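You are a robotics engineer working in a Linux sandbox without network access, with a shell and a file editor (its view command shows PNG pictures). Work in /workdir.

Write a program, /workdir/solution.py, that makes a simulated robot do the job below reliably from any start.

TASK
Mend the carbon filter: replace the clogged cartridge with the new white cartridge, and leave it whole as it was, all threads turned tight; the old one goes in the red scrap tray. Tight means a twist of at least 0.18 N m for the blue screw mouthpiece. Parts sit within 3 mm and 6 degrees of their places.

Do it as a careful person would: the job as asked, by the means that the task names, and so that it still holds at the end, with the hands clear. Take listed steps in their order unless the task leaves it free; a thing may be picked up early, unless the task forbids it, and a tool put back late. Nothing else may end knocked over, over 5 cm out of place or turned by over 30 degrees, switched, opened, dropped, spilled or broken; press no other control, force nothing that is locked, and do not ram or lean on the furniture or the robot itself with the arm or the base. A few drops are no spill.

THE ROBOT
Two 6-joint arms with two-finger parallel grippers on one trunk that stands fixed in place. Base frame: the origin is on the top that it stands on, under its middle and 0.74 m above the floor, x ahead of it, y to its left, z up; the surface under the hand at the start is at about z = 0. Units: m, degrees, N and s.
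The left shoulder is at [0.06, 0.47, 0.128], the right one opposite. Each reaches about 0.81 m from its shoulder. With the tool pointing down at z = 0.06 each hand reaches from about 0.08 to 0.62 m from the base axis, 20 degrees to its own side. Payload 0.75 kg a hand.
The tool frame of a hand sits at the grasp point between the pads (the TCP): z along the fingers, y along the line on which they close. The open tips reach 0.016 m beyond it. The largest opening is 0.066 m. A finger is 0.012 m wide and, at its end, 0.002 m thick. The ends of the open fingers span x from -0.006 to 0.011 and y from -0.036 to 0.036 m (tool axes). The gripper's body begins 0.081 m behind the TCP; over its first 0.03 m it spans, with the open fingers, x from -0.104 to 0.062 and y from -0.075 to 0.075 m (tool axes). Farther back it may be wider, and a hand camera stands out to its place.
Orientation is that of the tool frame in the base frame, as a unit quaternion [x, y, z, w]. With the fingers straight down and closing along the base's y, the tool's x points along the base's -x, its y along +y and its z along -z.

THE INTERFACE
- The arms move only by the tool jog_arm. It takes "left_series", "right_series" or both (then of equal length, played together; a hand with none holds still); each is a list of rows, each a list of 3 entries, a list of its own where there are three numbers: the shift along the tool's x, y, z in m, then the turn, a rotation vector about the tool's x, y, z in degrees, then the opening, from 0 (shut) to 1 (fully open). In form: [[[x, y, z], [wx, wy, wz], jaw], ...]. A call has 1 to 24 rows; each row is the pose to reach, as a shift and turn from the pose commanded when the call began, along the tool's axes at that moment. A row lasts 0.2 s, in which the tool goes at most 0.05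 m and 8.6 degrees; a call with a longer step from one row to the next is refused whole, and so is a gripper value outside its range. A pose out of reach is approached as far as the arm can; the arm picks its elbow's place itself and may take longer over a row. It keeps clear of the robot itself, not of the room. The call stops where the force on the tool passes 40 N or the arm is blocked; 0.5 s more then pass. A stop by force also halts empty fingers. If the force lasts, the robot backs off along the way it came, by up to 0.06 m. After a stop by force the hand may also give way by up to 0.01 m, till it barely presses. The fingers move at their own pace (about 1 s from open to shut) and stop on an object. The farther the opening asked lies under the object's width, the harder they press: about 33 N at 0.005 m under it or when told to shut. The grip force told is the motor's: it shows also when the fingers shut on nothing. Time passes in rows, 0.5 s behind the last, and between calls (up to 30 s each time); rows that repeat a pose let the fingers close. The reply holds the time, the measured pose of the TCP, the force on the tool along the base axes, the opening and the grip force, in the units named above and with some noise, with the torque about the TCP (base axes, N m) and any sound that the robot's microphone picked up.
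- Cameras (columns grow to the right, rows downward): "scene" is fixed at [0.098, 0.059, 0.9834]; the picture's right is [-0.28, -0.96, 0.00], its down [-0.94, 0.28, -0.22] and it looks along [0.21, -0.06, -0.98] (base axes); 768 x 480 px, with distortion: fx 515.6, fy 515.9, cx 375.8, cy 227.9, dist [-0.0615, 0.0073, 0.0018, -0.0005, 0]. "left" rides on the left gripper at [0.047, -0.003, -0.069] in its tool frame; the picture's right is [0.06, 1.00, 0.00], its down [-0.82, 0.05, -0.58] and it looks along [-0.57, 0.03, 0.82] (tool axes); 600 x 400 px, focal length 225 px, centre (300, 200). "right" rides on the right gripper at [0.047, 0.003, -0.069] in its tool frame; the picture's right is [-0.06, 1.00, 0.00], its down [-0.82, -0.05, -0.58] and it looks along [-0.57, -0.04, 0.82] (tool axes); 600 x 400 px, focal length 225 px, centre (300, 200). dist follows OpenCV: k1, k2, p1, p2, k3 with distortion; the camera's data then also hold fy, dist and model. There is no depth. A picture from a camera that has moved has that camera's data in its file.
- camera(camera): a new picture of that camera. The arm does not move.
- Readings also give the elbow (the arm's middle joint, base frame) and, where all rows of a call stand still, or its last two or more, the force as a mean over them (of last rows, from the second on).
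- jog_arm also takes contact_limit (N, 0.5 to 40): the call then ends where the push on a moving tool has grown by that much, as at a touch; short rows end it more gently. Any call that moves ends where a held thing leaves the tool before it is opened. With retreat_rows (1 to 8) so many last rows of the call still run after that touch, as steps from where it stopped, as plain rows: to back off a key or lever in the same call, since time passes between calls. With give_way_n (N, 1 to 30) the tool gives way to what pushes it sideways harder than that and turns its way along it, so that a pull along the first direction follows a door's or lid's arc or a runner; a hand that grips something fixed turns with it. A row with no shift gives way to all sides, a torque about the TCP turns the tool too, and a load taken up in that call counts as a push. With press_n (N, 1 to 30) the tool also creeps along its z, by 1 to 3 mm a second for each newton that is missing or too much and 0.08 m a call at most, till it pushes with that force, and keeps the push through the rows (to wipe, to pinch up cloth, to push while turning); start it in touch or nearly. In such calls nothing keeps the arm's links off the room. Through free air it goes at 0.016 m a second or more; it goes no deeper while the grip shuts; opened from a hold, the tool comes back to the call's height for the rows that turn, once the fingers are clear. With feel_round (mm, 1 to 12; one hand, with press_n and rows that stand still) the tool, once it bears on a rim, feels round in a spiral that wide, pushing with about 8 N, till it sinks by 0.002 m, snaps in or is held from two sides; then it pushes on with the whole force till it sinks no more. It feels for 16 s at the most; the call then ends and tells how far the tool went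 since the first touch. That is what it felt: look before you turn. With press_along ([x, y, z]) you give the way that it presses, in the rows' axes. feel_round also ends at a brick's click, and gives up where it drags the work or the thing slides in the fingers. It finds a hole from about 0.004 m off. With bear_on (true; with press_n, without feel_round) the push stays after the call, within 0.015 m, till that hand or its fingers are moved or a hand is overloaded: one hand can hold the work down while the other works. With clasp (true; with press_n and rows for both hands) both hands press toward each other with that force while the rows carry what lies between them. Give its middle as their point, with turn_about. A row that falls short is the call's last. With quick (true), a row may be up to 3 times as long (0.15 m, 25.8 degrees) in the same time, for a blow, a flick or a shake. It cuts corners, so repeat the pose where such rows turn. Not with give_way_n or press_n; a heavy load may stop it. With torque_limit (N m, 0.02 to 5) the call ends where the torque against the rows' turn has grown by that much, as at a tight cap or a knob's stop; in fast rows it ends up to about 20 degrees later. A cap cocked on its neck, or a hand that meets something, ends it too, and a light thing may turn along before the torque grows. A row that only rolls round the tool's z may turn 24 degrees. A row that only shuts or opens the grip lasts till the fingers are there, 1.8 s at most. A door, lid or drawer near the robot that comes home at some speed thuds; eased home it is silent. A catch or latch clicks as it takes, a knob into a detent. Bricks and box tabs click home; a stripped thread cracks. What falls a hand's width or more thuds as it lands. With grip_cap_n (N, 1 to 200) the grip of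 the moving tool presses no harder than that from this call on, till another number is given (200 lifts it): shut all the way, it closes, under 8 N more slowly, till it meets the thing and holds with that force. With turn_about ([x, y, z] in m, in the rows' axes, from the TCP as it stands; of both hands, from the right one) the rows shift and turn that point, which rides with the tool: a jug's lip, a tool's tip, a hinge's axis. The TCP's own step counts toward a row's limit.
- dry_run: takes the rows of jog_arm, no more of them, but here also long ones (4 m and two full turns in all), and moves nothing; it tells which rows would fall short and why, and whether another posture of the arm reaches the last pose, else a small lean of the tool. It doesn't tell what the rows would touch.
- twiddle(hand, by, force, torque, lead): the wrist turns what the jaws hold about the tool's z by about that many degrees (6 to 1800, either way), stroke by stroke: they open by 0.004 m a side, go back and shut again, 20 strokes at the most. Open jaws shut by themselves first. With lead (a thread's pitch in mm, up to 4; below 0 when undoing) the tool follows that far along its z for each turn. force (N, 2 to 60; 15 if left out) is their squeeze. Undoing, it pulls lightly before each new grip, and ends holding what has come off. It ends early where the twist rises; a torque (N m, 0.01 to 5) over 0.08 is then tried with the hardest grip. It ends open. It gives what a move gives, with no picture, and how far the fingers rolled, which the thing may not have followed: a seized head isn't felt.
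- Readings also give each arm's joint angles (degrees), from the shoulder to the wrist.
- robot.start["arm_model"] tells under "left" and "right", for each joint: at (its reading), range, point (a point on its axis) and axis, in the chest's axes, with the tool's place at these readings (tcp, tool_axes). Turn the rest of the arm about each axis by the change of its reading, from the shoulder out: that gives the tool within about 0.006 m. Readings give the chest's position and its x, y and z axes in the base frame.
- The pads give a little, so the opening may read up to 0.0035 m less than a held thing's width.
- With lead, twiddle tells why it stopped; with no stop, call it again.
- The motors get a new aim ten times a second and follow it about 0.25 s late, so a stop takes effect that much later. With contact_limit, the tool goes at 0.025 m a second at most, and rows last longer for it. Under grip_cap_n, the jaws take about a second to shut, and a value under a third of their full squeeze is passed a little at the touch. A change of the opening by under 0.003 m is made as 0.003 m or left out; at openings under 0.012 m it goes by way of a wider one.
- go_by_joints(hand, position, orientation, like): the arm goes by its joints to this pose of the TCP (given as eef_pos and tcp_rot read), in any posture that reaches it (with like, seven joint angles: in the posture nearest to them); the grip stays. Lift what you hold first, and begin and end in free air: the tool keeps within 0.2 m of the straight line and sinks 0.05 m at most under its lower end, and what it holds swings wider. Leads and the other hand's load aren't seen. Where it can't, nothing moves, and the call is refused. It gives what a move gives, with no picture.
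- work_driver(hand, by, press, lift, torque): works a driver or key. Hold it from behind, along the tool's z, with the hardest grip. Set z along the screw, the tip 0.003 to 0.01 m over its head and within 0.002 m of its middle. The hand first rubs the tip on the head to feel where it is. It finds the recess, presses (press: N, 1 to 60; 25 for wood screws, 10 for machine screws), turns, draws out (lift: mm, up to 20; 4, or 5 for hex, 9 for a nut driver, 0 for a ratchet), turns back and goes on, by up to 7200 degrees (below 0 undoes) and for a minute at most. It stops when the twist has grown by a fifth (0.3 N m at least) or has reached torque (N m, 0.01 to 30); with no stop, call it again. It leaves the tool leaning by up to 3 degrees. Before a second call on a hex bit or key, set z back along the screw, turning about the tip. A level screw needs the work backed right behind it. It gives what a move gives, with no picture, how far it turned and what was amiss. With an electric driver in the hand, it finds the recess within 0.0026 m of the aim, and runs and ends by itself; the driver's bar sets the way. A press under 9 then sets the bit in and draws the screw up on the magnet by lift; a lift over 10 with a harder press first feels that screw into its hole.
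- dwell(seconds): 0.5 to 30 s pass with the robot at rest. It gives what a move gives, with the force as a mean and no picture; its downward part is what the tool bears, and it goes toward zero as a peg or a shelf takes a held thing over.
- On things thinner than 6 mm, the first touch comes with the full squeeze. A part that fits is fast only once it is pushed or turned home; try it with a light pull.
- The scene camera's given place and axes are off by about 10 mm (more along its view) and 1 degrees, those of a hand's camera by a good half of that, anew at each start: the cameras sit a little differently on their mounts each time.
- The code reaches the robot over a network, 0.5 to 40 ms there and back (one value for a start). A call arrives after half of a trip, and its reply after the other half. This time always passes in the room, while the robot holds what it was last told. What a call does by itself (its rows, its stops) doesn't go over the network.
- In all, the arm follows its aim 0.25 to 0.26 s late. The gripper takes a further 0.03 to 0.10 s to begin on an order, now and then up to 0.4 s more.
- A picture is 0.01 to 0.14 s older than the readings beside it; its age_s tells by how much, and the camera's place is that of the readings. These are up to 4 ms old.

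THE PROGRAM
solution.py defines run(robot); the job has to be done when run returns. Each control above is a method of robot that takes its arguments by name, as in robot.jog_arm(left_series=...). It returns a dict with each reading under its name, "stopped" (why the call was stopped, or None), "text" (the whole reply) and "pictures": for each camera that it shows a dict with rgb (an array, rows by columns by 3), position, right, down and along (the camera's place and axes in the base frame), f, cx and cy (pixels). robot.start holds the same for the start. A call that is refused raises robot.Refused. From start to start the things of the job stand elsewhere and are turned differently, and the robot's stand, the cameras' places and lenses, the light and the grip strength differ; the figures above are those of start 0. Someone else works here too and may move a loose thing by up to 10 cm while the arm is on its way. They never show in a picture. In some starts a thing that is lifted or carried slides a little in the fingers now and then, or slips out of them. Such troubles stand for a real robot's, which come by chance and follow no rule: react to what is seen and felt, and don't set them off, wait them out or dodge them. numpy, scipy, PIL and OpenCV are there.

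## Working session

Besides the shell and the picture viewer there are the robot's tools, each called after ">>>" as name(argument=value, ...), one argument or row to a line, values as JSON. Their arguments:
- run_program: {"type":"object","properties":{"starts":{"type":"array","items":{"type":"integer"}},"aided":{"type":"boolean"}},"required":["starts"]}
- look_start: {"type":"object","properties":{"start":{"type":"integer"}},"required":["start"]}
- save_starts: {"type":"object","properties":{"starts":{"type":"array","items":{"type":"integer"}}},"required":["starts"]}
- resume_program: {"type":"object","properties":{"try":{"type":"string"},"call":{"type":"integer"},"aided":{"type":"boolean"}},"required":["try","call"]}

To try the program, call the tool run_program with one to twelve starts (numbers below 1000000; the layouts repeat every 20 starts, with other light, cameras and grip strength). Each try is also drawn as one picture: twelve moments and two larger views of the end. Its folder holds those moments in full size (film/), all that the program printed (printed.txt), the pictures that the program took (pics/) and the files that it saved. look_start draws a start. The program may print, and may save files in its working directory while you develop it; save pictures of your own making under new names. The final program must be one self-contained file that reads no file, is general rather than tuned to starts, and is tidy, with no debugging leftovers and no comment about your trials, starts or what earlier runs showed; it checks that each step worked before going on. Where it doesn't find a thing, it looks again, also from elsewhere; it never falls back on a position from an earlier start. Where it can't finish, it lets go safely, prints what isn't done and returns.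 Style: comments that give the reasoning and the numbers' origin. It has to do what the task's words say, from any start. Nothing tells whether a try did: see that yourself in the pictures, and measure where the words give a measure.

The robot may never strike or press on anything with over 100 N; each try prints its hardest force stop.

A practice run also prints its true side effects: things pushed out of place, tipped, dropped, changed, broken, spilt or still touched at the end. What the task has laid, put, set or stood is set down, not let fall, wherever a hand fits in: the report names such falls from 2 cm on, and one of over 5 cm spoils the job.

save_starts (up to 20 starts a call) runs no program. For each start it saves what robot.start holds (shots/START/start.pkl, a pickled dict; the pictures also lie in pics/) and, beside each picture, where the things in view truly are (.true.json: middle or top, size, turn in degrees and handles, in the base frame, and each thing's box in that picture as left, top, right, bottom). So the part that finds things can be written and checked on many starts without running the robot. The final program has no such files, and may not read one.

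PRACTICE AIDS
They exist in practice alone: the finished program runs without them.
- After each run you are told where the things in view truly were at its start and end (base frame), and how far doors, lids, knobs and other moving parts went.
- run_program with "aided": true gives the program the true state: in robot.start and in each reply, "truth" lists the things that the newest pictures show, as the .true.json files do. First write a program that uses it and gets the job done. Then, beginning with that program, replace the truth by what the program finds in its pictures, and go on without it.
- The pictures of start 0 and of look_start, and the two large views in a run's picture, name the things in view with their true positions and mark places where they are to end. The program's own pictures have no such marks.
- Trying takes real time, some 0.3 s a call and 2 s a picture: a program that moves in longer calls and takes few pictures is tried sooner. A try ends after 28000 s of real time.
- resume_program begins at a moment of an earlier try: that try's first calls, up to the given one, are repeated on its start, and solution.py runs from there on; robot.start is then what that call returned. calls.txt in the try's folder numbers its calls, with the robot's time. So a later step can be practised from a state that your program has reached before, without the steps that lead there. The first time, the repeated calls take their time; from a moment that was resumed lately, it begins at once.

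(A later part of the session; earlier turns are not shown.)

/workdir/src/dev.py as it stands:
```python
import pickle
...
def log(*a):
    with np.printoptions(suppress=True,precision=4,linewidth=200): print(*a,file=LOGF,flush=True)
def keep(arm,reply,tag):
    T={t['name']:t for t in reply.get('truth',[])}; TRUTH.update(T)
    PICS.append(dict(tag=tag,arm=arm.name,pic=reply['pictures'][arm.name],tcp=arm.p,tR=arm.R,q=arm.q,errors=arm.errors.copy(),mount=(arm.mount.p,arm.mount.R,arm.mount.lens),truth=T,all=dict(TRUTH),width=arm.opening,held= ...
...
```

>>> run_program(
  starts=[1,2,3,5,6,7,8,9],
  aided=true,
)

```text
start 1: the program crashed; ended at 149 s after 111 calls; force stops 0; side effects: cf new is still touched; picture: runs/016_start1/film.png
truly, at the start (base frame, m): white cartridge middle [0.228, -0.262, 0.031], turned -54.0 degrees; glass filter dome middle [0.255, 0.002, 0.065], turned -90.0 degrees; blue screw mouthpiece middle [0.255, 0.002, 0.121], turned -90.0 degrees; scrap top [0.215, 0.237, 0.015], turned -90.0 degrees; filter leaflet middle [0.522, 0.002, 0.144], turned -90.0 degrees; steel filter foot middle [0.266, 0.002, 0.064], turned -90.0 degrees; green work board middle [0.365, 0.002, 0.006], turned -90.0 degrees; red scrap tray middle [0.215, 0.237, 0.02], turned -90.0 degrees
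truly, at the end (base frame, m): white cartridge middle [0.171, -0.034, 0.032], turned -17.0 degrees; glass filter dome middle [0.255, 0.002, 0.065], turned -90.0 degrees; blue screw mouthpiece middle [0.255, 0.002, 0.121], turned -90.0 degrees; scrap top [0.215, 0.237, 0.015], turned -90.0 degrees; steel filter foot middle [0.266, 0.002, 0.064], turned -90.0 degrees; green work board middle [0.365, 0.002, 0.006], turned -90.0 degrees; red scrap tray middle [0.215, 0.237, 0.02], turned -90.0 degrees; filter leaflet middle [0.522, 0.002, 0.144], turned -90.0 degrees
Traceback (most recent call last):
  File "solution.py", line 481, in run
    l=B.lean_for(at(mid,.08),at(true(W.name),.09)); home(A); pick(B,W,l,False); put(B,W,mid,l); B.move(at(B.p,.17)); home(B)
                                                                                ~~~^^^^^^^^^^^
  File "solution.py", line 473, in put
    X.move(at(p,X.p[2]),0,lean); look(X,P.name+' over'); X.go(p+UP*(P.hold+.012),0,lean); look(X,P.name+' low'); X.move(p+UP*(P.hold-.002),0,lean,.003)
                                                                                                                 ~~~~~~^^^^^^^^^^^^^^^^^^^^^^^^^^^^^^^^
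  File "solution.py", line 349, in move
    self.play([self.q + self.sag] * 3)
    ~~~~~~~~~^^^^^^^^^^^^^^^^^^^^^^^^^
  File "solution.py", line 325, in play
    self.send(rows, path[i:i + 24][-1])
    ~~~~~~~~~^^^^^^^^^^^^^^^^^^^^^^^^^^
  File "solution.py", line 301, in send
    reply = self.robot.jog_arm(**{self.name + '_series': rows}, **limits)
Refused: row 1 steps farther than a row can; nothing moved

start 2: the program crashed; ended at 121 s after 93 calls; force stops 0; side effects: cf new is still touched; picture: runs/016_start2/film.png
truly, at the start (base frame, m): white cartridge middle [0.253, -0.219, 0.031], turned -56.0 degrees; glass filter dome middle [0.255, 0.002, 0.065], turned -90.0 degrees; blue screw mouthpiece middle [0.255, 0.002, 0.121], turned -90.0 degrees; scrap top [0.215, 0.237, 0.015], turned -90.0 degrees; filter leaflet middle [0.522, 0.002, 0.144], turned -90.0 degrees; steel filter foot middle [0.266, 0.002, 0.064], turned -90.0 degrees; red scrap tray middle [0.215, 0.237, 0.02], turned -90.0 degrees; green work board middle [0.365, 0.002, 0.006], turned -90.0 degrees
truly, at the end (base frame, m): white cartridge middle [0.165, -0.053, 0.044], turned -36.0 degrees; glass filter dome middle [0.255, 0.002, 0.065], turned -90.0 degrees; blue screw mouthpiece middle [0.255, 0.002, 0.121], turned -90.0 degrees; scrap top [0.215, 0.237, 0.015], turned -90.0 degrees; steel filter foot middle [0.266, 0.002, 0.064], turned -90.0 degrees; green work board middle [0.365, 0.002, 0.006], turned -90.0 degrees; red scrap tray middle [0.215, 0.237, 0.02], turned -90.0 degrees; filter leaflet middle [0.522, 0.002, 0.144], turned -90.0 degrees
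Traceback (most recent call last):
  File "solution.py", line 481, in run
    l=B.lean_for(at(mid,.08),at(true(W.name),.09)); home(A); pick(B,W,l,False); put(B,W,mid,l); B.move(at(B.p,.17)); home(B)
                                                                                ~~~^^^^^^^^^^^
  File "solution.py", line 473, in put
    X.move(at(p,X.p[2]),0,lean); look(X,P.name+' over'); X.go(p+UP*(P.hold+.012),0,lean); look(X,P.name+' low'); X.move(p+UP*(P.hold-.002),0,lean,.003)
                                                         ~~~~^^^^^^^^^^^^^^^^^^^^^^^^^^^
  File "solution.py", line 354, in go
    self.move(p, roll, lean)
    ~~~~~~~~~^^^^^^^^^^^^^^^
  File "solution.py", line 349, in move
    self.play([self.q + self.sag] * 3)
    ~~~~~~~~~^^^^^^^^^^^^^^^^^^^^^^^^^
  File "solution.py", line 325, in play
    self.send(rows, path[i:i + 24][-1])
    ~~~~~~~~~^^^^^^^^^^^^^^^^^^^^^^^^^^
  File "solution.py", line 301, in send
    reply = self.robot.jog_arm(**{self.name + '_series': rows}, **limits)
Refused: row 1 steps farther than a row can; nothing moved

start 3: the program ran to its end; ended at 1145 s after 798 calls; force stops 0; side effects: none; picture: runs/016_start3/film.png
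truly, at the start (base frame, m): white cartridge middle [0.344, -0.114, 0.031], turned -152.0 degrees; glass filter dome middle [0.305, 0.052, 0.065], turned -90.0 degrees; blue screw mouthpiece middle [0.305, 0.052, 0.121], turned -90.0 degrees; scrap top [0.265, 0.287, 0.015], turned -90.0 degrees; steel filter foot middle [0.316, 0.052, 0.064], turned -90.0 degrees; red scrap tray middle [0.265, 0.287, 0.02], turned -90.0 degrees; green work board middle [0.415, 0.052, 0.006], turned -90.0 degrees; filter leaflet middle [0.572, 0.052, 0.144], turned -90.0 degrees
truly, at the end (base frame, m): glass filter dome middle [0.305, 0.051, 0.065], turned -108.0 degrees; blue screw mouthpiece middle [0.306, 0.051, 0.121], turned 0.0 degrees; clogged cartridge middle [0.262, 0.287, 0.035], turned -72.0 degrees; scrap top [0.265, 0.287, 0.015], turned -90.0 degrees; red scrap tray middle [0.265, 0.287, 0.02], turned -90.0 degrees; filter leaflet middle [0.572, 0.052, 0.144], turned -90.0 degrees; steel filter foot middle [0.317, 0.047, 0.064], turned -109.0 degrees; green work board middle [0.415, 0.052, 0.006], turned -90.0 degrees

start 5: the program ran to its end; ended at 992 s after 623 calls; force stops 0; side effects: none; picture: runs/016_start5/film.png
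truly, at the start (base frame, m): white cartridge middle [0.269, -0.242, 0.031], turned -90.0 degrees; glass filter dome middle [0.305, 0.052, 0.065], turned -90.0 degrees; blue screw mouthpiece middle [0.305, 0.052, 0.121], turned -90.0 degrees; scrap top [0.265, 0.287, 0.015], turned -90.0 degrees; red scrap tray middle [0.265, 0.287, 0.02], turned -90.0 degrees; steel filter foot middle [0.316, 0.052, 0.064], turned -90.0 degrees; green work board middle [0.415, 0.052, 0.006], turned -90.0 degrees; filter leaflet middle [0.572, 0.052, 0.144], turned -90.0 degrees
truly, at the end (base frame, m): white cartridge middle [0.305, 0.053, 0.051], turned -46.0 degrees; brass filter screen middle [0.305, 0.053, 0.079], turned -82.0 degrees; glass filter dome middle [0.235, 0.164, 0.049], turned -87.0 degrees; blue screw mouthpiece middle [0.366, 0.171, 0.029], turned 30.0 degrees; clogged cartridge middle [0.264, 0.289, 0.035], turned -66.0 degrees; steel filter foot middle [0.316, 0.055, 0.064], turned -85.0 degrees; red scrap tray middle [0.265, 0.287, 0.02], turned -90.0 degrees; green work board middle [0.415, 0.052, 0.006], turned -90.0 degrees; filter leaflet middle [0.572, 0.052, 0.144], turned -90.0 degrees
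the glass filter dome slipped out of the fingers

start 6: the program ran to its end; ended at 1138 s after 786 calls; force stops 0; side effects: none; picture: runs/016_start6/film.png
truly, at the start (base frame, m): white cartridge middle [0.242, -0.232, 0.031], turned -81.0 degrees; glass filter dome middle [0.305, -0.048, 0.065], turned -90.0 degrees; blue screw mouthpiece middle [0.305, -0.048, 0.121], turned -90.0 degrees; scrap top [0.265, 0.187, 0.015], turned -90.0 degrees; red scrap tray middle [0.265, 0.187, 0.02], turned -90.0 degrees; steel filter foot middle [0.316, -0.048, 0.064], turned -90.0 degrees; green work board middle [0.415, -0.048, 0.006], turned -90.0 degrees; filter leaflet middle [0.572, -0.048, 0.144], turned -90.0 degrees
truly, at the end (base frame, m): brass filter screen middle [0.305, -0.047, 0.079], turned -98.0 degrees; glass filter dome middle [0.304, -0.048, 0.065], turned -92.0 degrees; blue screw mouthpiece middle [0.305, -0.048, 0.121], turned 9.0 degrees; clogged cartridge middle [0.261, 0.188, 0.035], turned -56.0 degrees; scrap top [0.265, 0.187, 0.015], turned -90.0 degrees; red scrap tray middle [0.265, 0.187, 0.02], turned -90.0 degrees; filter leaflet middle [0.572, -0.048, 0.144], turned -90.0 degrees; steel filter foot middle [0.316, -0.048, 0.064], turned -90.0 degrees; green work board middle [0.415, -0.048, 0.006], turned -90.0 degrees

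start 7: the program crashed; ended at 126 s after 92 calls; force stops 0; side effects: cf new is still touched; picture: runs/016_start7/film.png
truly, at the start (base frame, m): white cartridge middle [0.221, -0.285, 0.031], turned 12.0 degrees; glass filter dome middle [0.255, 0.002, 0.065], turned -90.0 degrees; blue screw mouthpiece middle [0.255, 0.002, 0.121], turned -90.0 degrees; scrap top [0.215, 0.237, 0.015], turned -90.0 degrees; red scrap tray middle [0.215, 0.237, 0.02], turned -90.0 degrees; steel filter foot middle [0.266, 0.002, 0.064], turned -90.0 degrees; filter leaflet middle [0.522, 0.002, 0.144], turned -90.0 degrees; green work board middle [0.365, 0.002, 0.006], turned -90.0 degrees
truly, at the end (base frame, m): white cartridge middle [0.162, -0.081, 0.061], turned 34.0 degrees; glass filter dome middle [0.255, 0.002, 0.065], turned -90.0 degrees; blue screw mouthpiece middle [0.255, 0.002, 0.121], turned -90.0 degrees; scrap top [0.215, 0.237, 0.015], turned -90.0 degrees; steel filter foot middle [0.266, 0.002, 0.064], turned -90.0 degrees; green work board middle [0.365, 0.002, 0.006], turned -90.0 degrees; red scrap tray middle [0.215, 0.237, 0.02], turned -90.0 degrees; filter leaflet middle [0.522, 0.002, 0.144], turned -90.0 degrees
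Traceback (most recent call last):
  File "solution.py", line 481, in run
    l=B.lean_for(at(mid,.08),at(true(W.name),.09)); home(A); pick(B,W,l,False); put(B,W,mid,l); B.move(at(B.p,.17)); home(B)
                                                                                ~~~^^^^^^^^^^^
  File "solution.py", line 473, in put
    X.move(at(p,X.p[2]),0,lean); look(X,P.name+' over'); X.go(p+UP*(P.hold+.012),0,lean); look(X,P.name+' low'); X.move(p+UP*(P.hold-.002),0,lean,.003)
    ~~~~~~^^^^^^^^^^^^^^^^^^^^^
  File "solution.py", line 349, in move
    self.play([self.q + self.sag] * 3)
    ~~~~~~~~~^^^^^^^^^^^^^^^^^^^^^^^^^
  File "solution.py", line 325, in play
    self.send(rows, path[i:i + 24][-1])
    ~~~~~~~~~^^^^^^^^^^^^^^^^^^^^^^^^^^
  File "solution.py", line 301, in send
    reply = self.robot.jog_arm(**{self.name + '_series': rows}, **limits)
Refused: row 1 steps farther than a row can; nothing moved

start 8: the program ran to its end; ended at 1204 s after 886 calls; force stops 0; side effects: none; picture: runs/016_start8/film.png
truly, at the start (base frame, m): white cartridge middle [0.193, -0.253, 0.031], turned -125.0 degrees; glass filter dome middle [0.305, -0.048, 0.065], turned -90.0 degrees; blue screw mouthpiece middle [0.305, -0.048, 0.121], turned -90.0 degrees; scrap top [0.265, 0.187, 0.015], turned -90.0 degrees; steel filter foot middle [0.316, -0.048, 0.064], turned -90.0 degrees; red scrap tray middle [0.265, 0.187, 0.02], turned -90.0 degrees; green work board middle [0.415, -0.048, 0.006], turned -90.0 degrees; filter leaflet middle [0.572, -0.048, 0.144], turned -90.0 degrees
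truly, at the end (base frame, m): white cartridge middle [0.306, -0.048, 0.051], turned -125.0 degrees; brass filter screen middle [0.306, -0.047, 0.079], turned -98.0 degrees; glass filter dome middle [0.305, -0.047, 0.065], turned -91.0 degrees; blue screw mouthpiece middle [0.441, 0.132, 0.025], turned 139.0 degrees; clogged cartridge middle [0.263, 0.187, 0.035], turned -57.0 degrees; scrap top [0.265, 0.187, 0.015], turned -90.0 degrees; red scrap tray middle [0.265, 0.187, 0.02], turned -90.0 degrees; steel filter foot middle [0.317, -0.047, 0.064], turned -90.0 degrees; filter leaflet middle [0.572, -0.048, 0.144], turned -90.0 degrees; green work board middle [0.415, -0.048, 0.006], turned -90.0 degrees

start 9: the program crashed; ended at 160 s after 106 calls; force stops 0; side effects: cf new is still touched; picture: runs/016_start9/film.png
truly, at the start (base frame, m): white cartridge middle [0.142, -0.22, 0.031], turned -33.0 degrees; glass filter dome middle [0.255, 0.002, 0.065], turned -90.0 degrees; blue screw mouthpiece middle [0.255, 0.002, 0.121], turned -90.0 degrees; scrap top [0.215, 0.237, 0.015], turned -90.0 degrees; filter leaflet middle [0.522, 0.002, 0.144], turned -90.0 degrees; steel filter foot middle [0.266, 0.002, 0.064], turned -90.0 degrees; green work board middle [0.365, 0.002, 0.006], turned -90.0 degrees; red scrap tray middle [0.215, 0.237, 0.02], turned -90.0 degrees
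truly, at the end (base frame, m): white cartridge middle [0.139, -0.157, 0.063], turned -31.0 degrees; glass filter dome middle [0.255, 0.002, 0.065], turned -90.0 degrees; blue screw mouthpiece middle [0.255, 0.002, 0.121], turned -90.0 degrees; scrap top [0.215, 0.237, 0.015], turned -90.0 degrees; steel filter foot middle [0.266, 0.002, 0.064], turned -90.0 degrees; green work board middle [0.365, 0.002, 0.006], turned -90.0 degrees; red scrap tray middle [0.215, 0.237, 0.02], turned -90.0 degrees; filter leaflet middle [0.522, 0.002, 0.144], turned -90.0 degrees
Traceback (most recent call last):
  File "solution.py", line 481, in run
    l=B.lean_for(at(mid,.08),at(true(W.name),.09)); home(A); pick(B,W,l,False); put(B,W,mid,l); B.move(at(B.p,.17)); home(B)
                                                                                ~~~^^^^^^^^^^^
  File "solution.py", line 473, in put
    X.move(at(p,X.p[2]),0,lean); look(X,P.name+' over'); X.go(p+UP*(P.hold+.012),0,lean); look(X,P.name+' low'); X.move(p+UP*(P.hold-.002),0,lean,.003)
    ~~~~~~^^^^^^^^^^^^^^^^^^^^^
  File "solution.py", line 349, in move
    self.play([self.q + self.sag] * 3)
    ~~~~~~~~~^^^^^^^^^^^^^^^^^^^^^^^^^
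  File "solution.py", line 325, in play
    self.send(rows, path[i:i + 24][-1])
    ~~~~~~~~~^^^^^^^^^^^^^^^^^^^^^^^^^^
  File "solution.py", line 301, in send
    reply = self.robot.jog_arm(**{self.name + '_series': rows}, **limits)
Refused: row 1 steps farther than a row can; nothing moved
```

```bash
cd /workdir && cat build.py && cat src/1_base.py src/2_view.py
```

```text
import sys,glob,re
final='final' in sys.argv
files=sorted(glob.glob('/workdir/src/[0-9]_*.py'))
extra=[a for a in sys.argv[1:] if a.endswith('.py')]
if extra: files=[f for f in files if int(f.split('/')[-1][0])<=int(sys.argv[1])]+extra
txt=''
for f in files:
    txt+=open(f).read()
    if f.endswith('1_base.py') and not final: txt+=open('/workdir/src/dev.py').read()
if final: txt=''.join(l for l in txt.splitlines(True) if '#DEV' not in l)
open('/workdir/solution.py','w').write(txt.rstrip()+'\n')
import cv2
import numpy as np
from scipy.optimize import least_squares
from scipy.spatial.transform import Rotation

UP = np.array([0.0, 0.0, 1.0])


class Trouble(Exception):
    """A step has failed for good."""


class Retry(Trouble):
    """A step has failed in a way that looking again and starting it anew can mend."""


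def turn(vector):
    """Rotation matrix of a rotation vector in radians."""
    return cv2.Rodrigues(np.asarray(vector, float))[0]


def turn_vector(matrix):
    return Rotation.from_matrix(matrix).as_rotvec()


def unit(v):
    return v / np.linalg.norm(v, axis=-1, keepdims=True)


def at(p, z):
    """The point at height z over p."""
    return np.array([p[0], p[1], z])


def apart(a, b):
    """Distance seen from above."""
    return np.linalg.norm((np.asarray(a) - b)[..., :2], axis=-1)


def soft(residuals):
    """Residuals whose squares grow only like a logarithm, so that stray edges count little."""
    return np.sign(residuals) * np.sqrt(np.log1p(residuals ** 2))


# ---------------------------------------------------------------- pictures

# Three edges of the open finger on the tool's +y side as the hand camera sees them (tool
# frame, measured by triangulation), and their mirror images for the other finger.
FINGER_EDGES = np.array([[[17.96, 53.37, -30], [8.27, 34.68, 16]],
                         [[8.27, 33, 16], [-1.48, 33, 16]],
                         [[-1.48, 33, 16], [-19.03, 37.69, -35]]]) / 1000
FINGER_EDGES = np.r_[FINGER_EDGES, FINGER_EDGES[:, ::-1] * [1, -1, 1]]
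FULL_OPENING = 0.066


class Camera:
    """A pinhole camera at p with the axes (right, down, along) in the columns of R."""

    def __init__(self, p, R, lens):
        self.p, self.R, self.lens = p, R, lens
        self.f, self.centre = lens[0], np.array(lens[1:]) - 0.5

    def pixels(self, points):
        local = (points - self.p) @ self.R
        return self.centre + self.f * local[..., :2] / np.maximum(local[..., 2:], 1e-3)

    def on_plane(self, pixels, origin, normal=UP):
        flat = (np.asarray(pixels) - self.centre) / self.f
        rays = np.concatenate([flat, np.ones_like(flat[..., :1])], -1) @ self.R.T
        return self.p + rays * ((origin - self.p) @ normal / (rays @ normal))[..., None]

    def off_circle(self, pixels, centre, radius, normal=UP):
        """How many pixels each edge point lies outside the circle."""
        nudged = pixels + np.array([[[0, 0]], [[0.1, 0]], [[0, 0.1]]])
        r = np.linalg.norm(self.on_plane(nudged, centre, normal) - centre, axis=-1)
        return 0.1 * (r[0] - radius) / np.hypot(r[1] - r[0], r[2] - r[0])

    def finger_lines(self, opening=FULL_OPENING):
        """Ends and outward normals of the finger edges, for a camera in the tool frame."""
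        inward = np.sign(FINGER_EDGES) * [0, (FULL_OPENING - opening) / 2, 0]
        ends = self.pixels(FINGER_EDGES - inward)
        return ends, unit((ends[:, 1] - ends[:, 0])[:, ::-1] * [-1, 1])


def sample(image, pixels):
    """Bilinear values of an image at an array of pixel positions."""
    flat = np.asarray(pixels, np.float32).reshape(-1, pixels.shape[-2], 2)
    parts = [cv2.remap(image, flat[i:i + 30000], None, cv2.INTER_LINEAR,
                       borderMode=cv2.BORDER_REPLICATE) for i in range(0, len(flat), 30000)]
    return np.concatenate(parts).reshape(pixels.shape[:-1] + image.shape[2:])


def find_edges(image, pixels, normals, reach):
    """The steepest rise of the image along each normal: its place and its height."""
    steps = np.arange(-reach - 1, reach + 1.01, 0.5)
    lines = pixels[:, None] + steps[:, None] * normals[:, None]
    sideways = normals[:, None, ::-1] * [-1, 1]
    profile = sum(sample(image, lines + k * sideways) for k in (-1, 0, 1)) / 3
    rise = profile[:, 4:] - profile[:, :-4]
    best = np.clip(rise.argmax(1), 1, rise.shape[1] - 2)
    a, b, c = (rise[np.arange(len(best)), best + k] for k in (-1, 0, 1))
    offset = steps[best + 2] + 0.5 * np.clip((a - c) / np.minimum(2 * (a - 2 * b + c), -1e-9), -1, 1)
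    return pixels + offset[:, None] * normals, np.where((b >= a) & (b >= c), b, 0)


def fit_mount(picture, given):
    """Where the camera truly sits on the hand, from the outline of the open fingers.

    Returns the camera in the tool frame and the share of the outline that fits."""
    light = np.log(cv2.GaussianBlur(picture['rgb'].sum(2, dtype=np.float32), (0, 0), 0.7) + 30)
    share = np.linspace(0.1, 0.9, 12)[:, None]
    points = (FINGER_EDGES[:, :1] * (1 - share) + FINGER_EDGES[:, 1:] * share).reshape(-1, 3)
    normals = given.finger_lines()[1].repeat(len(share), 0)

    def camera(x):
        return Camera(given.p + x[:3] / 1000, turn(np.radians(x[3:])) @ given.R, given.lens)

    def misfit(x):
        return np.sum((edges - camera(x).pixels(points)) * normals, 1)[rise > 0.1]

    # The mount is off by some 5 mm and half a degree, so 14 mm each way covers it.
    shifts = np.mgrid[-14:15, -14:15, -14:15].reshape(3, -1).T
    pixels = given.pixels(points - shifts[:, None] / 1000)
    contrast = sample(light, pixels + 3 * normals) - sample(light, pixels - 3 * normals)
    x = np.r_[shifts[np.clip(contrast, -0.12, 0.4).sum(1).argmax()], 0.0, 0.0, 0.0]
    for reach in (6, 3, 2):
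        edges, rise = find_edges(light, camera(x).pixels(points), normals, reach)
        x = least_squares(lambda x: np.r_[soft(misfit(x) / 0.5), x[:3] / 5, x[3:] / 0.4], x).x
    return camera(x), np.sum(np.abs(misfit(x)) < 0.7) / len(points)


class View(Camera):
    """A picture of a hand camera, placed in the base frame."""

    def __init__(self, picture, arm):
        mount = arm.mount
        super().__init__(arm.p + arm.R @ mount.p, arm.R @ mount.R, mount.lens)
        self.arm, self.q, self.tool, self.opening = arm, arm.q, (arm.p, arm.R), arm.opening
        self.fingers = mount.finger_lines(arm.opening)
        self.rgb = cv2.GaussianBlur(picture['rgb'].astype(np.float32), (0, 0), 0.7)
        r, g, b = cv2.split(self.rgb)
        total = r + g + b + 30
        self.feature = {'green': (g - r) / total, 'blue': (b - r) / total, 'yellow': (r - b) / total,
                        'light': np.log(total), 'dark': -np.log(total), 'bore': np.log(b + 10)}

    def shows(self, points):
        """Which points are in the picture and not behind a finger."""
        pixels = self.pixels(points)
        ends, normals = self.fingers
        within = pixels @ normals.T - np.sum(ends[:, 0] * normals, 1) < 3
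        behind = within[..., :3].all(-1) | within[..., 3:].all(-1)
        between = np.abs((points - self.tool[0]) @ self.tool[1][:, 1]) < self.opening / 2 + 0.002
        framed = ((pixels > 4) & (pixels < np.array(self.rgb.shape[1::-1]) - 5)).all(-1)
        return framed & (between | ~behind)


def circle(radius, axis=UP, n=48):
    angle = np.linspace(0, 2 * np.pi, n, endpoint=False)[:, None]
    x = unit(np.cross([0, 1, 0], axis))
    return radius * (np.cos(angle) * x + np.sin(angle) * np.cross(axis, x))


def outline(view, centre, radius, axis=UP, n=48):
    """Pixels of a circle (or of many), their outward normals and which of them show."""
    points = centre[..., None, :] + circle(radius, axis, n)
    pixels = view.pixels(points)
    tangent = np.roll(pixels, -1, -2) - np.roll(pixels, 1, -2)
    normals = unit(tangent[..., ::-1] * [1, -1] + 1e-9)
    normals *= np.sign(np.sum(normals * (pixels - pixels.mean(-2, keepdims=True)), -1, keepdims=True))
    return pixels, normals, view.shows(points)
```

```bash
cd /workdir && cat src/3_arm.py src/dev.py
```

```text
# ---------------------------------------------------------------- arms

FREE_JOINTS = [0, 1, 3, 4, 5, 6]  # the third of the seven joints is locked
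# How far each joint's command must lead before its friction gives (measured). Within that
# band a joint only creeps after its command.
FRICTION_BAND = np.radians([0.12, 1.05, 0.45, 0.22, 0.3, 0.2])
SHOULDER_STIFFNESS = 120  # N m per radian of lead, from the force readings
BY_MISS = np.array([1, 0, 1, 1, 1, 1])  # joints whose sag is learnt from their misses
HAND_LENGTH = 0.2  # from the wrist to the TCP, by the arm model
ARM_LENGTH = 0.606  # upper arm and forearm, which are about equally long


class Arm:
    """One arm, moved in a frame from which the errors of its joint readings are taken out."""

    def __init__(self, robot, name):
        self.robot, self.name = robot, name
        start = robot.start
        model, chest = start['arm_model'][name], np.array(start['chest position'])
        self.q0 = np.radians(model['at'])[FREE_JOINTS]
        self.points = np.array(model['point'])[FREE_JOINTS] + chest
        self.axes = unit(np.array(model['axis'])[FREE_JOINTS])
        self.p0 = model['tcp'] + chest
        self.R0 = Rotation.from_matrix(np.transpose(model['tool_axes'])).as_matrix()
        self.shoulder = self.points[1]
        self.roll_sign = -np.sign(self.axes[5] @ self.R0[:, 2])
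        picture = start['pictures'][name]
        p, R = self.camera_pose(picture)
        lens = (picture['f'], picture['cx'], picture['cy'])
        self.given_mount = Camera(self.R0.T @ (p - self.p0), self.R0.T @ R, lens)
        self.mount = self.given_mount
        self.errors = np.zeros(7)  # of the six joint readings, and of the height
        self.sag = np.zeros(6)  # lead of the command at which no joint creeps
        self.jaw, self.held = 1.0, None
        self.read(start)
        self.command = self.q

    @staticmethod
    def camera_pose(picture):
        axes = np.transpose([picture['right'], picture['down'], picture['along']])
        return np.array(picture['position']), Rotation.from_matrix(axes).as_matrix()

    def forward(self, q):
        """Position, axes and Jacobian of the tool for joint angles q."""
        R, shift, axes, points = np.eye(3), np.zeros(3), [], []
        for axis, point, angle in zip(self.axes, self.points, q - self.q0):
            axes.append(R @ axis)
            points.append(R @ point + shift)
            R = R @ turn(axis * angle)
            shift = points[-1] - R @ point
        p = R @ self.p0 + shift
        return p, R @ self.R0, np.vstack([np.cross(axes, p - points).T, np.transpose(axes)])

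    def inverse(self, p, R, q):
        for _ in range(60):
            p1, R1, J = self.forward(q)
            miss = np.r_[p - p1, turn_vector(R @ R1.T)]
            if np.abs(miss).max() < 1e-7:
                break
            step = np.linalg.solve(J.T @ J + 1e-7 * np.eye(6), J.T @ miss)
            q = q + step * min(1, 0.3 / np.abs(step).max())
        return q

    def true_pose(self, q, errors):
        p, R, _ = self.forward(q + errors[:6])
        return p + UP * errors[6], R

    def true_joints(self, p, R, q):
        return self.inverse(p - UP * self.errors[6], R, q + self.errors[:6]) - self.errors[:6]

    def place(self, q):
        self.q = q
        self.p, self.R = self.true_pose(q, self.errors)

    def read(self, reply):
        self.reply = reply  #DEV
        reading = {key[len(self.name) + 1:]: np.array(value) for key, value in reply.items()
                   if key.startswith(self.name + '_')}
        self.opening, self.twist = float(reading['grip_width']), reading['torque'][2]
        self.place(self.inverse(reading['eef_pos'], Rotation.from_quat(reading['tcp_rot']).as_matrix(),
                                np.radians(reading['joint angles'])[FREE_JOINTS]))

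    def picture(self, tag=''):
        """A new picture; its camera data give the tool's pose with one more digit."""
        reply = self.robot.camera(camera=self.name)
        picture = reply['pictures'][self.name]
        p, R = self.camera_pose(picture)
        R = R @ self.given_mount.R.T
        self.place(self.inverse(p - R @ self.given_mount.p, R, self.q))
        keep(self, reply, tag)  #DEV
        return picture

    def look(self, tag=''):
        return View(self.picture(tag), self)

    def outward(self, p):
        return unit(at(p - self.shoulder, 0))

    def axes_for(self, p, roll, lean):
        """Tool down with the camera toward the shoulder, rolled, then its tip leant outward."""
        x = self.outward(p)
        side = np.cross(UP, x)
        return turn(-side * np.radians(lean)) @ turn(UP * np.radians(roll)) @ np.c_[-x, side, -UP]

    def reaches(self, p, lean):
        """Whether the elbow stays bent there, and off the wall behind the shoulder."""
        out = apart(p, self.shoulder) - HAND_LENGTH * np.sin(np.radians(lean))
        up = p[..., 2] + HAND_LENGTH * np.cos(np.radians(lean)) - self.shoulder[2]
        stretch = np.hypot(out, up) / ARM_LENGTH
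        upper_arm = np.arctan2(up, out) + np.arccos(np.minimum(stretch, 1))
        return (stretch < 0.975) & (upper_arm < np.radians(93))

    def lean_for(self, *points):
        """The least lean, in degrees, with which the TCP reaches all the points, or None."""
        return next((lean for lean in sorted(range(-30, 46), key=abs)
                     if self.reaches(np.array(points), lean).all()), None)

    def send(self, rows, command, **limits):
        reply = self.robot.jog_arm(**{self.name + '_series': rows}, **limits)
        self.read(reply)
        self.command = self.q if reply['stopped'] else command
        force = reply.get(self.name + '_mean force')
        if force is not None and not reply['stopped']:
            # The force reading is the motors' effort, so it tells how much of the shoulder's
            # lead really pushes and how much only makes up for sag.
            lever = self.p - HAND_LENGTH * self.R[:, 2] - self.shoulder
            effort = np.cross(lever, force) @ self.forward(self.q)[2][3:, 1]
            self.sag[1] += 0.5 * (command[1] - self.q[1] + effort / SHOULDER_STIFFNESS - self.sag[1])
        if reply['stopped']: log('STOP', self.name, reply['stopped'])  #DEV
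        if self.held and self.opening < self.held.width - 0.006:
            part, self.held = self.held, None
            raise Retry(f'the {part.name} slipped out of the fingers')
        if reply['stopped'] and not limits:
            raise Retry(f'the {self.name} arm was stopped: {reply["stopped"]}')
        return reply['stopped']

    def play(self, path):
        """Commands a list of joint angles, one a row."""
        for i in range(0, len(path), 24):
            p0, R0, _ = self.forward(self.command)
            rows = [[list(R0.T @ (p - p0)), list(np.degrees(turn_vector(R0.T @ R))), self.jaw]
                    for p, R, _ in map(self.forward, path[i:i + 24])]
            self.send(rows, path[i:i + 24][-1])

    def move(self, p, roll=0, lean=None, step=0.03):
        """A straight move. Each joint that has to turn is led by its friction band."""
        R = self.axes_for(p, roll, self.lean_for(p) if lean is None else lean)
        guess = self.q.copy()
        guess[0] += np.arcsin(np.cross(self.outward(self.p), self.outward(p)) @ self.axes[0])
        guess[5] = np.radians(roll) * self.roll_sign
        q0, change = self.q, self.true_joints(p, R, guess) - self.q
        attitudes = [self.true_pose(q0 + change * k / 8, self.errors)[1] for k in range(9)]
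        swing = sum(np.linalg.norm(turn_vector(a.T @ b)) for a, b in zip(attitudes, attitudes[1:]))
        n = int(max(np.linalg.norm(p - self.p) / step, np.degrees(swing) / 6)) + 1
        q, goal, way, path = q0, q0, np.zeros(6), []
        for share in np.arange(1, n + 1) / n:
            attitude = self.true_pose(q0 + change * share, self.errors)[1]
            q = self.true_joints(self.p + (p - self.p) * share, attitude, q)
            # A joint is left alone till it is a tenth of a degree behind: it would only jump.
            due = np.abs(q - goal) > np.radians([0.08, 0.12, 0.12, 0.12, 0.12, 0.2])
            way, goal = np.where(due, np.sign(q - goal), way), np.where(due, q, goal)
            if not path and n > 1:
                path.append(q0 + self.sag + way * FRICTION_BAND)
            path.append(goal + self.sag + way * FRICTION_BAND)
        self.play(path + path[-1:])
        self.sag += 0.4 * BY_MISS * (np.abs(change) > np.radians(2)) * (step > 0.01) * (goal - self.q)
        self.play([self.q + self.sag] * 3)
        MOVES.append((self.name, step, change, goal - self.q, p - self.p, self.sag.copy()))  #DEV

    def go(self, p, roll=0, lean=None, within=0.004):
        for _ in range(3):
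            self.move(p, roll, lean)
            if np.linalg.norm(p - self.p) < within:
                break

    def settle(self, p, roll, lean, within=0.0005):
        """Fine positioning. Sliding joints stop a millimetre off, so the rest is crept."""
        R = self.axes_for(p, roll, lean)
        if np.linalg.norm(p - self.p) > 0.004 or np.linalg.norm(turn_vector(R @ self.R.T)) > 0.02:
            self.go(p, roll, lean)
        weights = np.array([1, 1, 0.5, 0.03, 0.03, 0.01])
        e0 = p - self.p  #DEV
        for i in range(20):
            if apart(p, self.p) < within and abs(p[2] - self.p[2]) < 2 * within:
                break
            J = self.forward(self.q + self.errors[:6])[2] * weights[:, None] * FRICTION_BAND
            miss = np.r_[p - self.p, turn_vector(R @ self.R.T)] * weights
            need = np.linalg.solve(J.T @ J + 2e-8 * np.eye(6), J.T @ miss)
            push = 0.75 * np.clip(5 * need, -1, 1) * FRICTION_BAND
            before = self.q
            self.play([self.q + self.sag + push] * 10)
            # A joint that won't come has more sag than was thought.
            stuck = (np.abs(need) > 0.3) & ((self.q - before) * np.sign(need) < 0.05 * FRICTION_BAND)
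            self.sag += 0.2 * BY_MISS * stuck * push
            CREEP.append((self.name, self.reply['time'], push, self.sag.copy(), before, self.q))  #DEV
        self.play([self.q + self.sag] * 3)
        log('settle', i, (e0 * 1000).round(1), ((p - self.p) * 1000).round(1), np.degrees(np.linalg.norm(turn_vector(R @ self.R.T))).round(2))  #DEV

    def roll(self, degrees, step=23, **limits):
        """Turns the wrist alone, counter-clockwise from above. Says if a limit ended it."""
        n = int(abs(degrees) / step) + 1
        rows = [[[0, 0, 0], [0, 0, -degrees * k / n], self.jaw] for k in range(1, n + 1)]
        command = self.command + np.eye(6)[5] * np.radians(degrees) * self.roll_sign
        return self.send(rows + rows[-1:], command, **limits)

    def grip(self, opening):
        self.jaw = min(1.0, opening / FULL_OPENING)
        self.play([self.command])


import pickle
LOGF=open('log.txt','w'); PICS=[]; CREEP=[]; MOVES=[]; TRUTH={}
def log(*a):
    with np.printoptions(suppress=True,precision=4,linewidth=200): print(*a,file=LOGF,flush=True)
def keep(arm,reply,tag):
    T={t['name']:t for t in reply.get('truth',[])}; TRUTH.update(T)
    PICS.append(dict(tag=tag,arm=arm.name,pic=reply['pictures'][arm.name],tcp=arm.p,tR=arm.R,q=arm.q,errors=arm.errors.copy(),mount=(arm.mount.p,arm.mount.R,arm.mount.lens),truth=T,all=dict(TRUTH),width=arm.opening,held=arm.held.name if arm.held else None,time=arm.reply['time']))
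def dump(**kw): pickle.dump(PICS,open('pics.pkl','wb')); pickle.dump(dict(creep=CREEP,moves=MOVES,**kw),open('misc.pkl','wb'))
```

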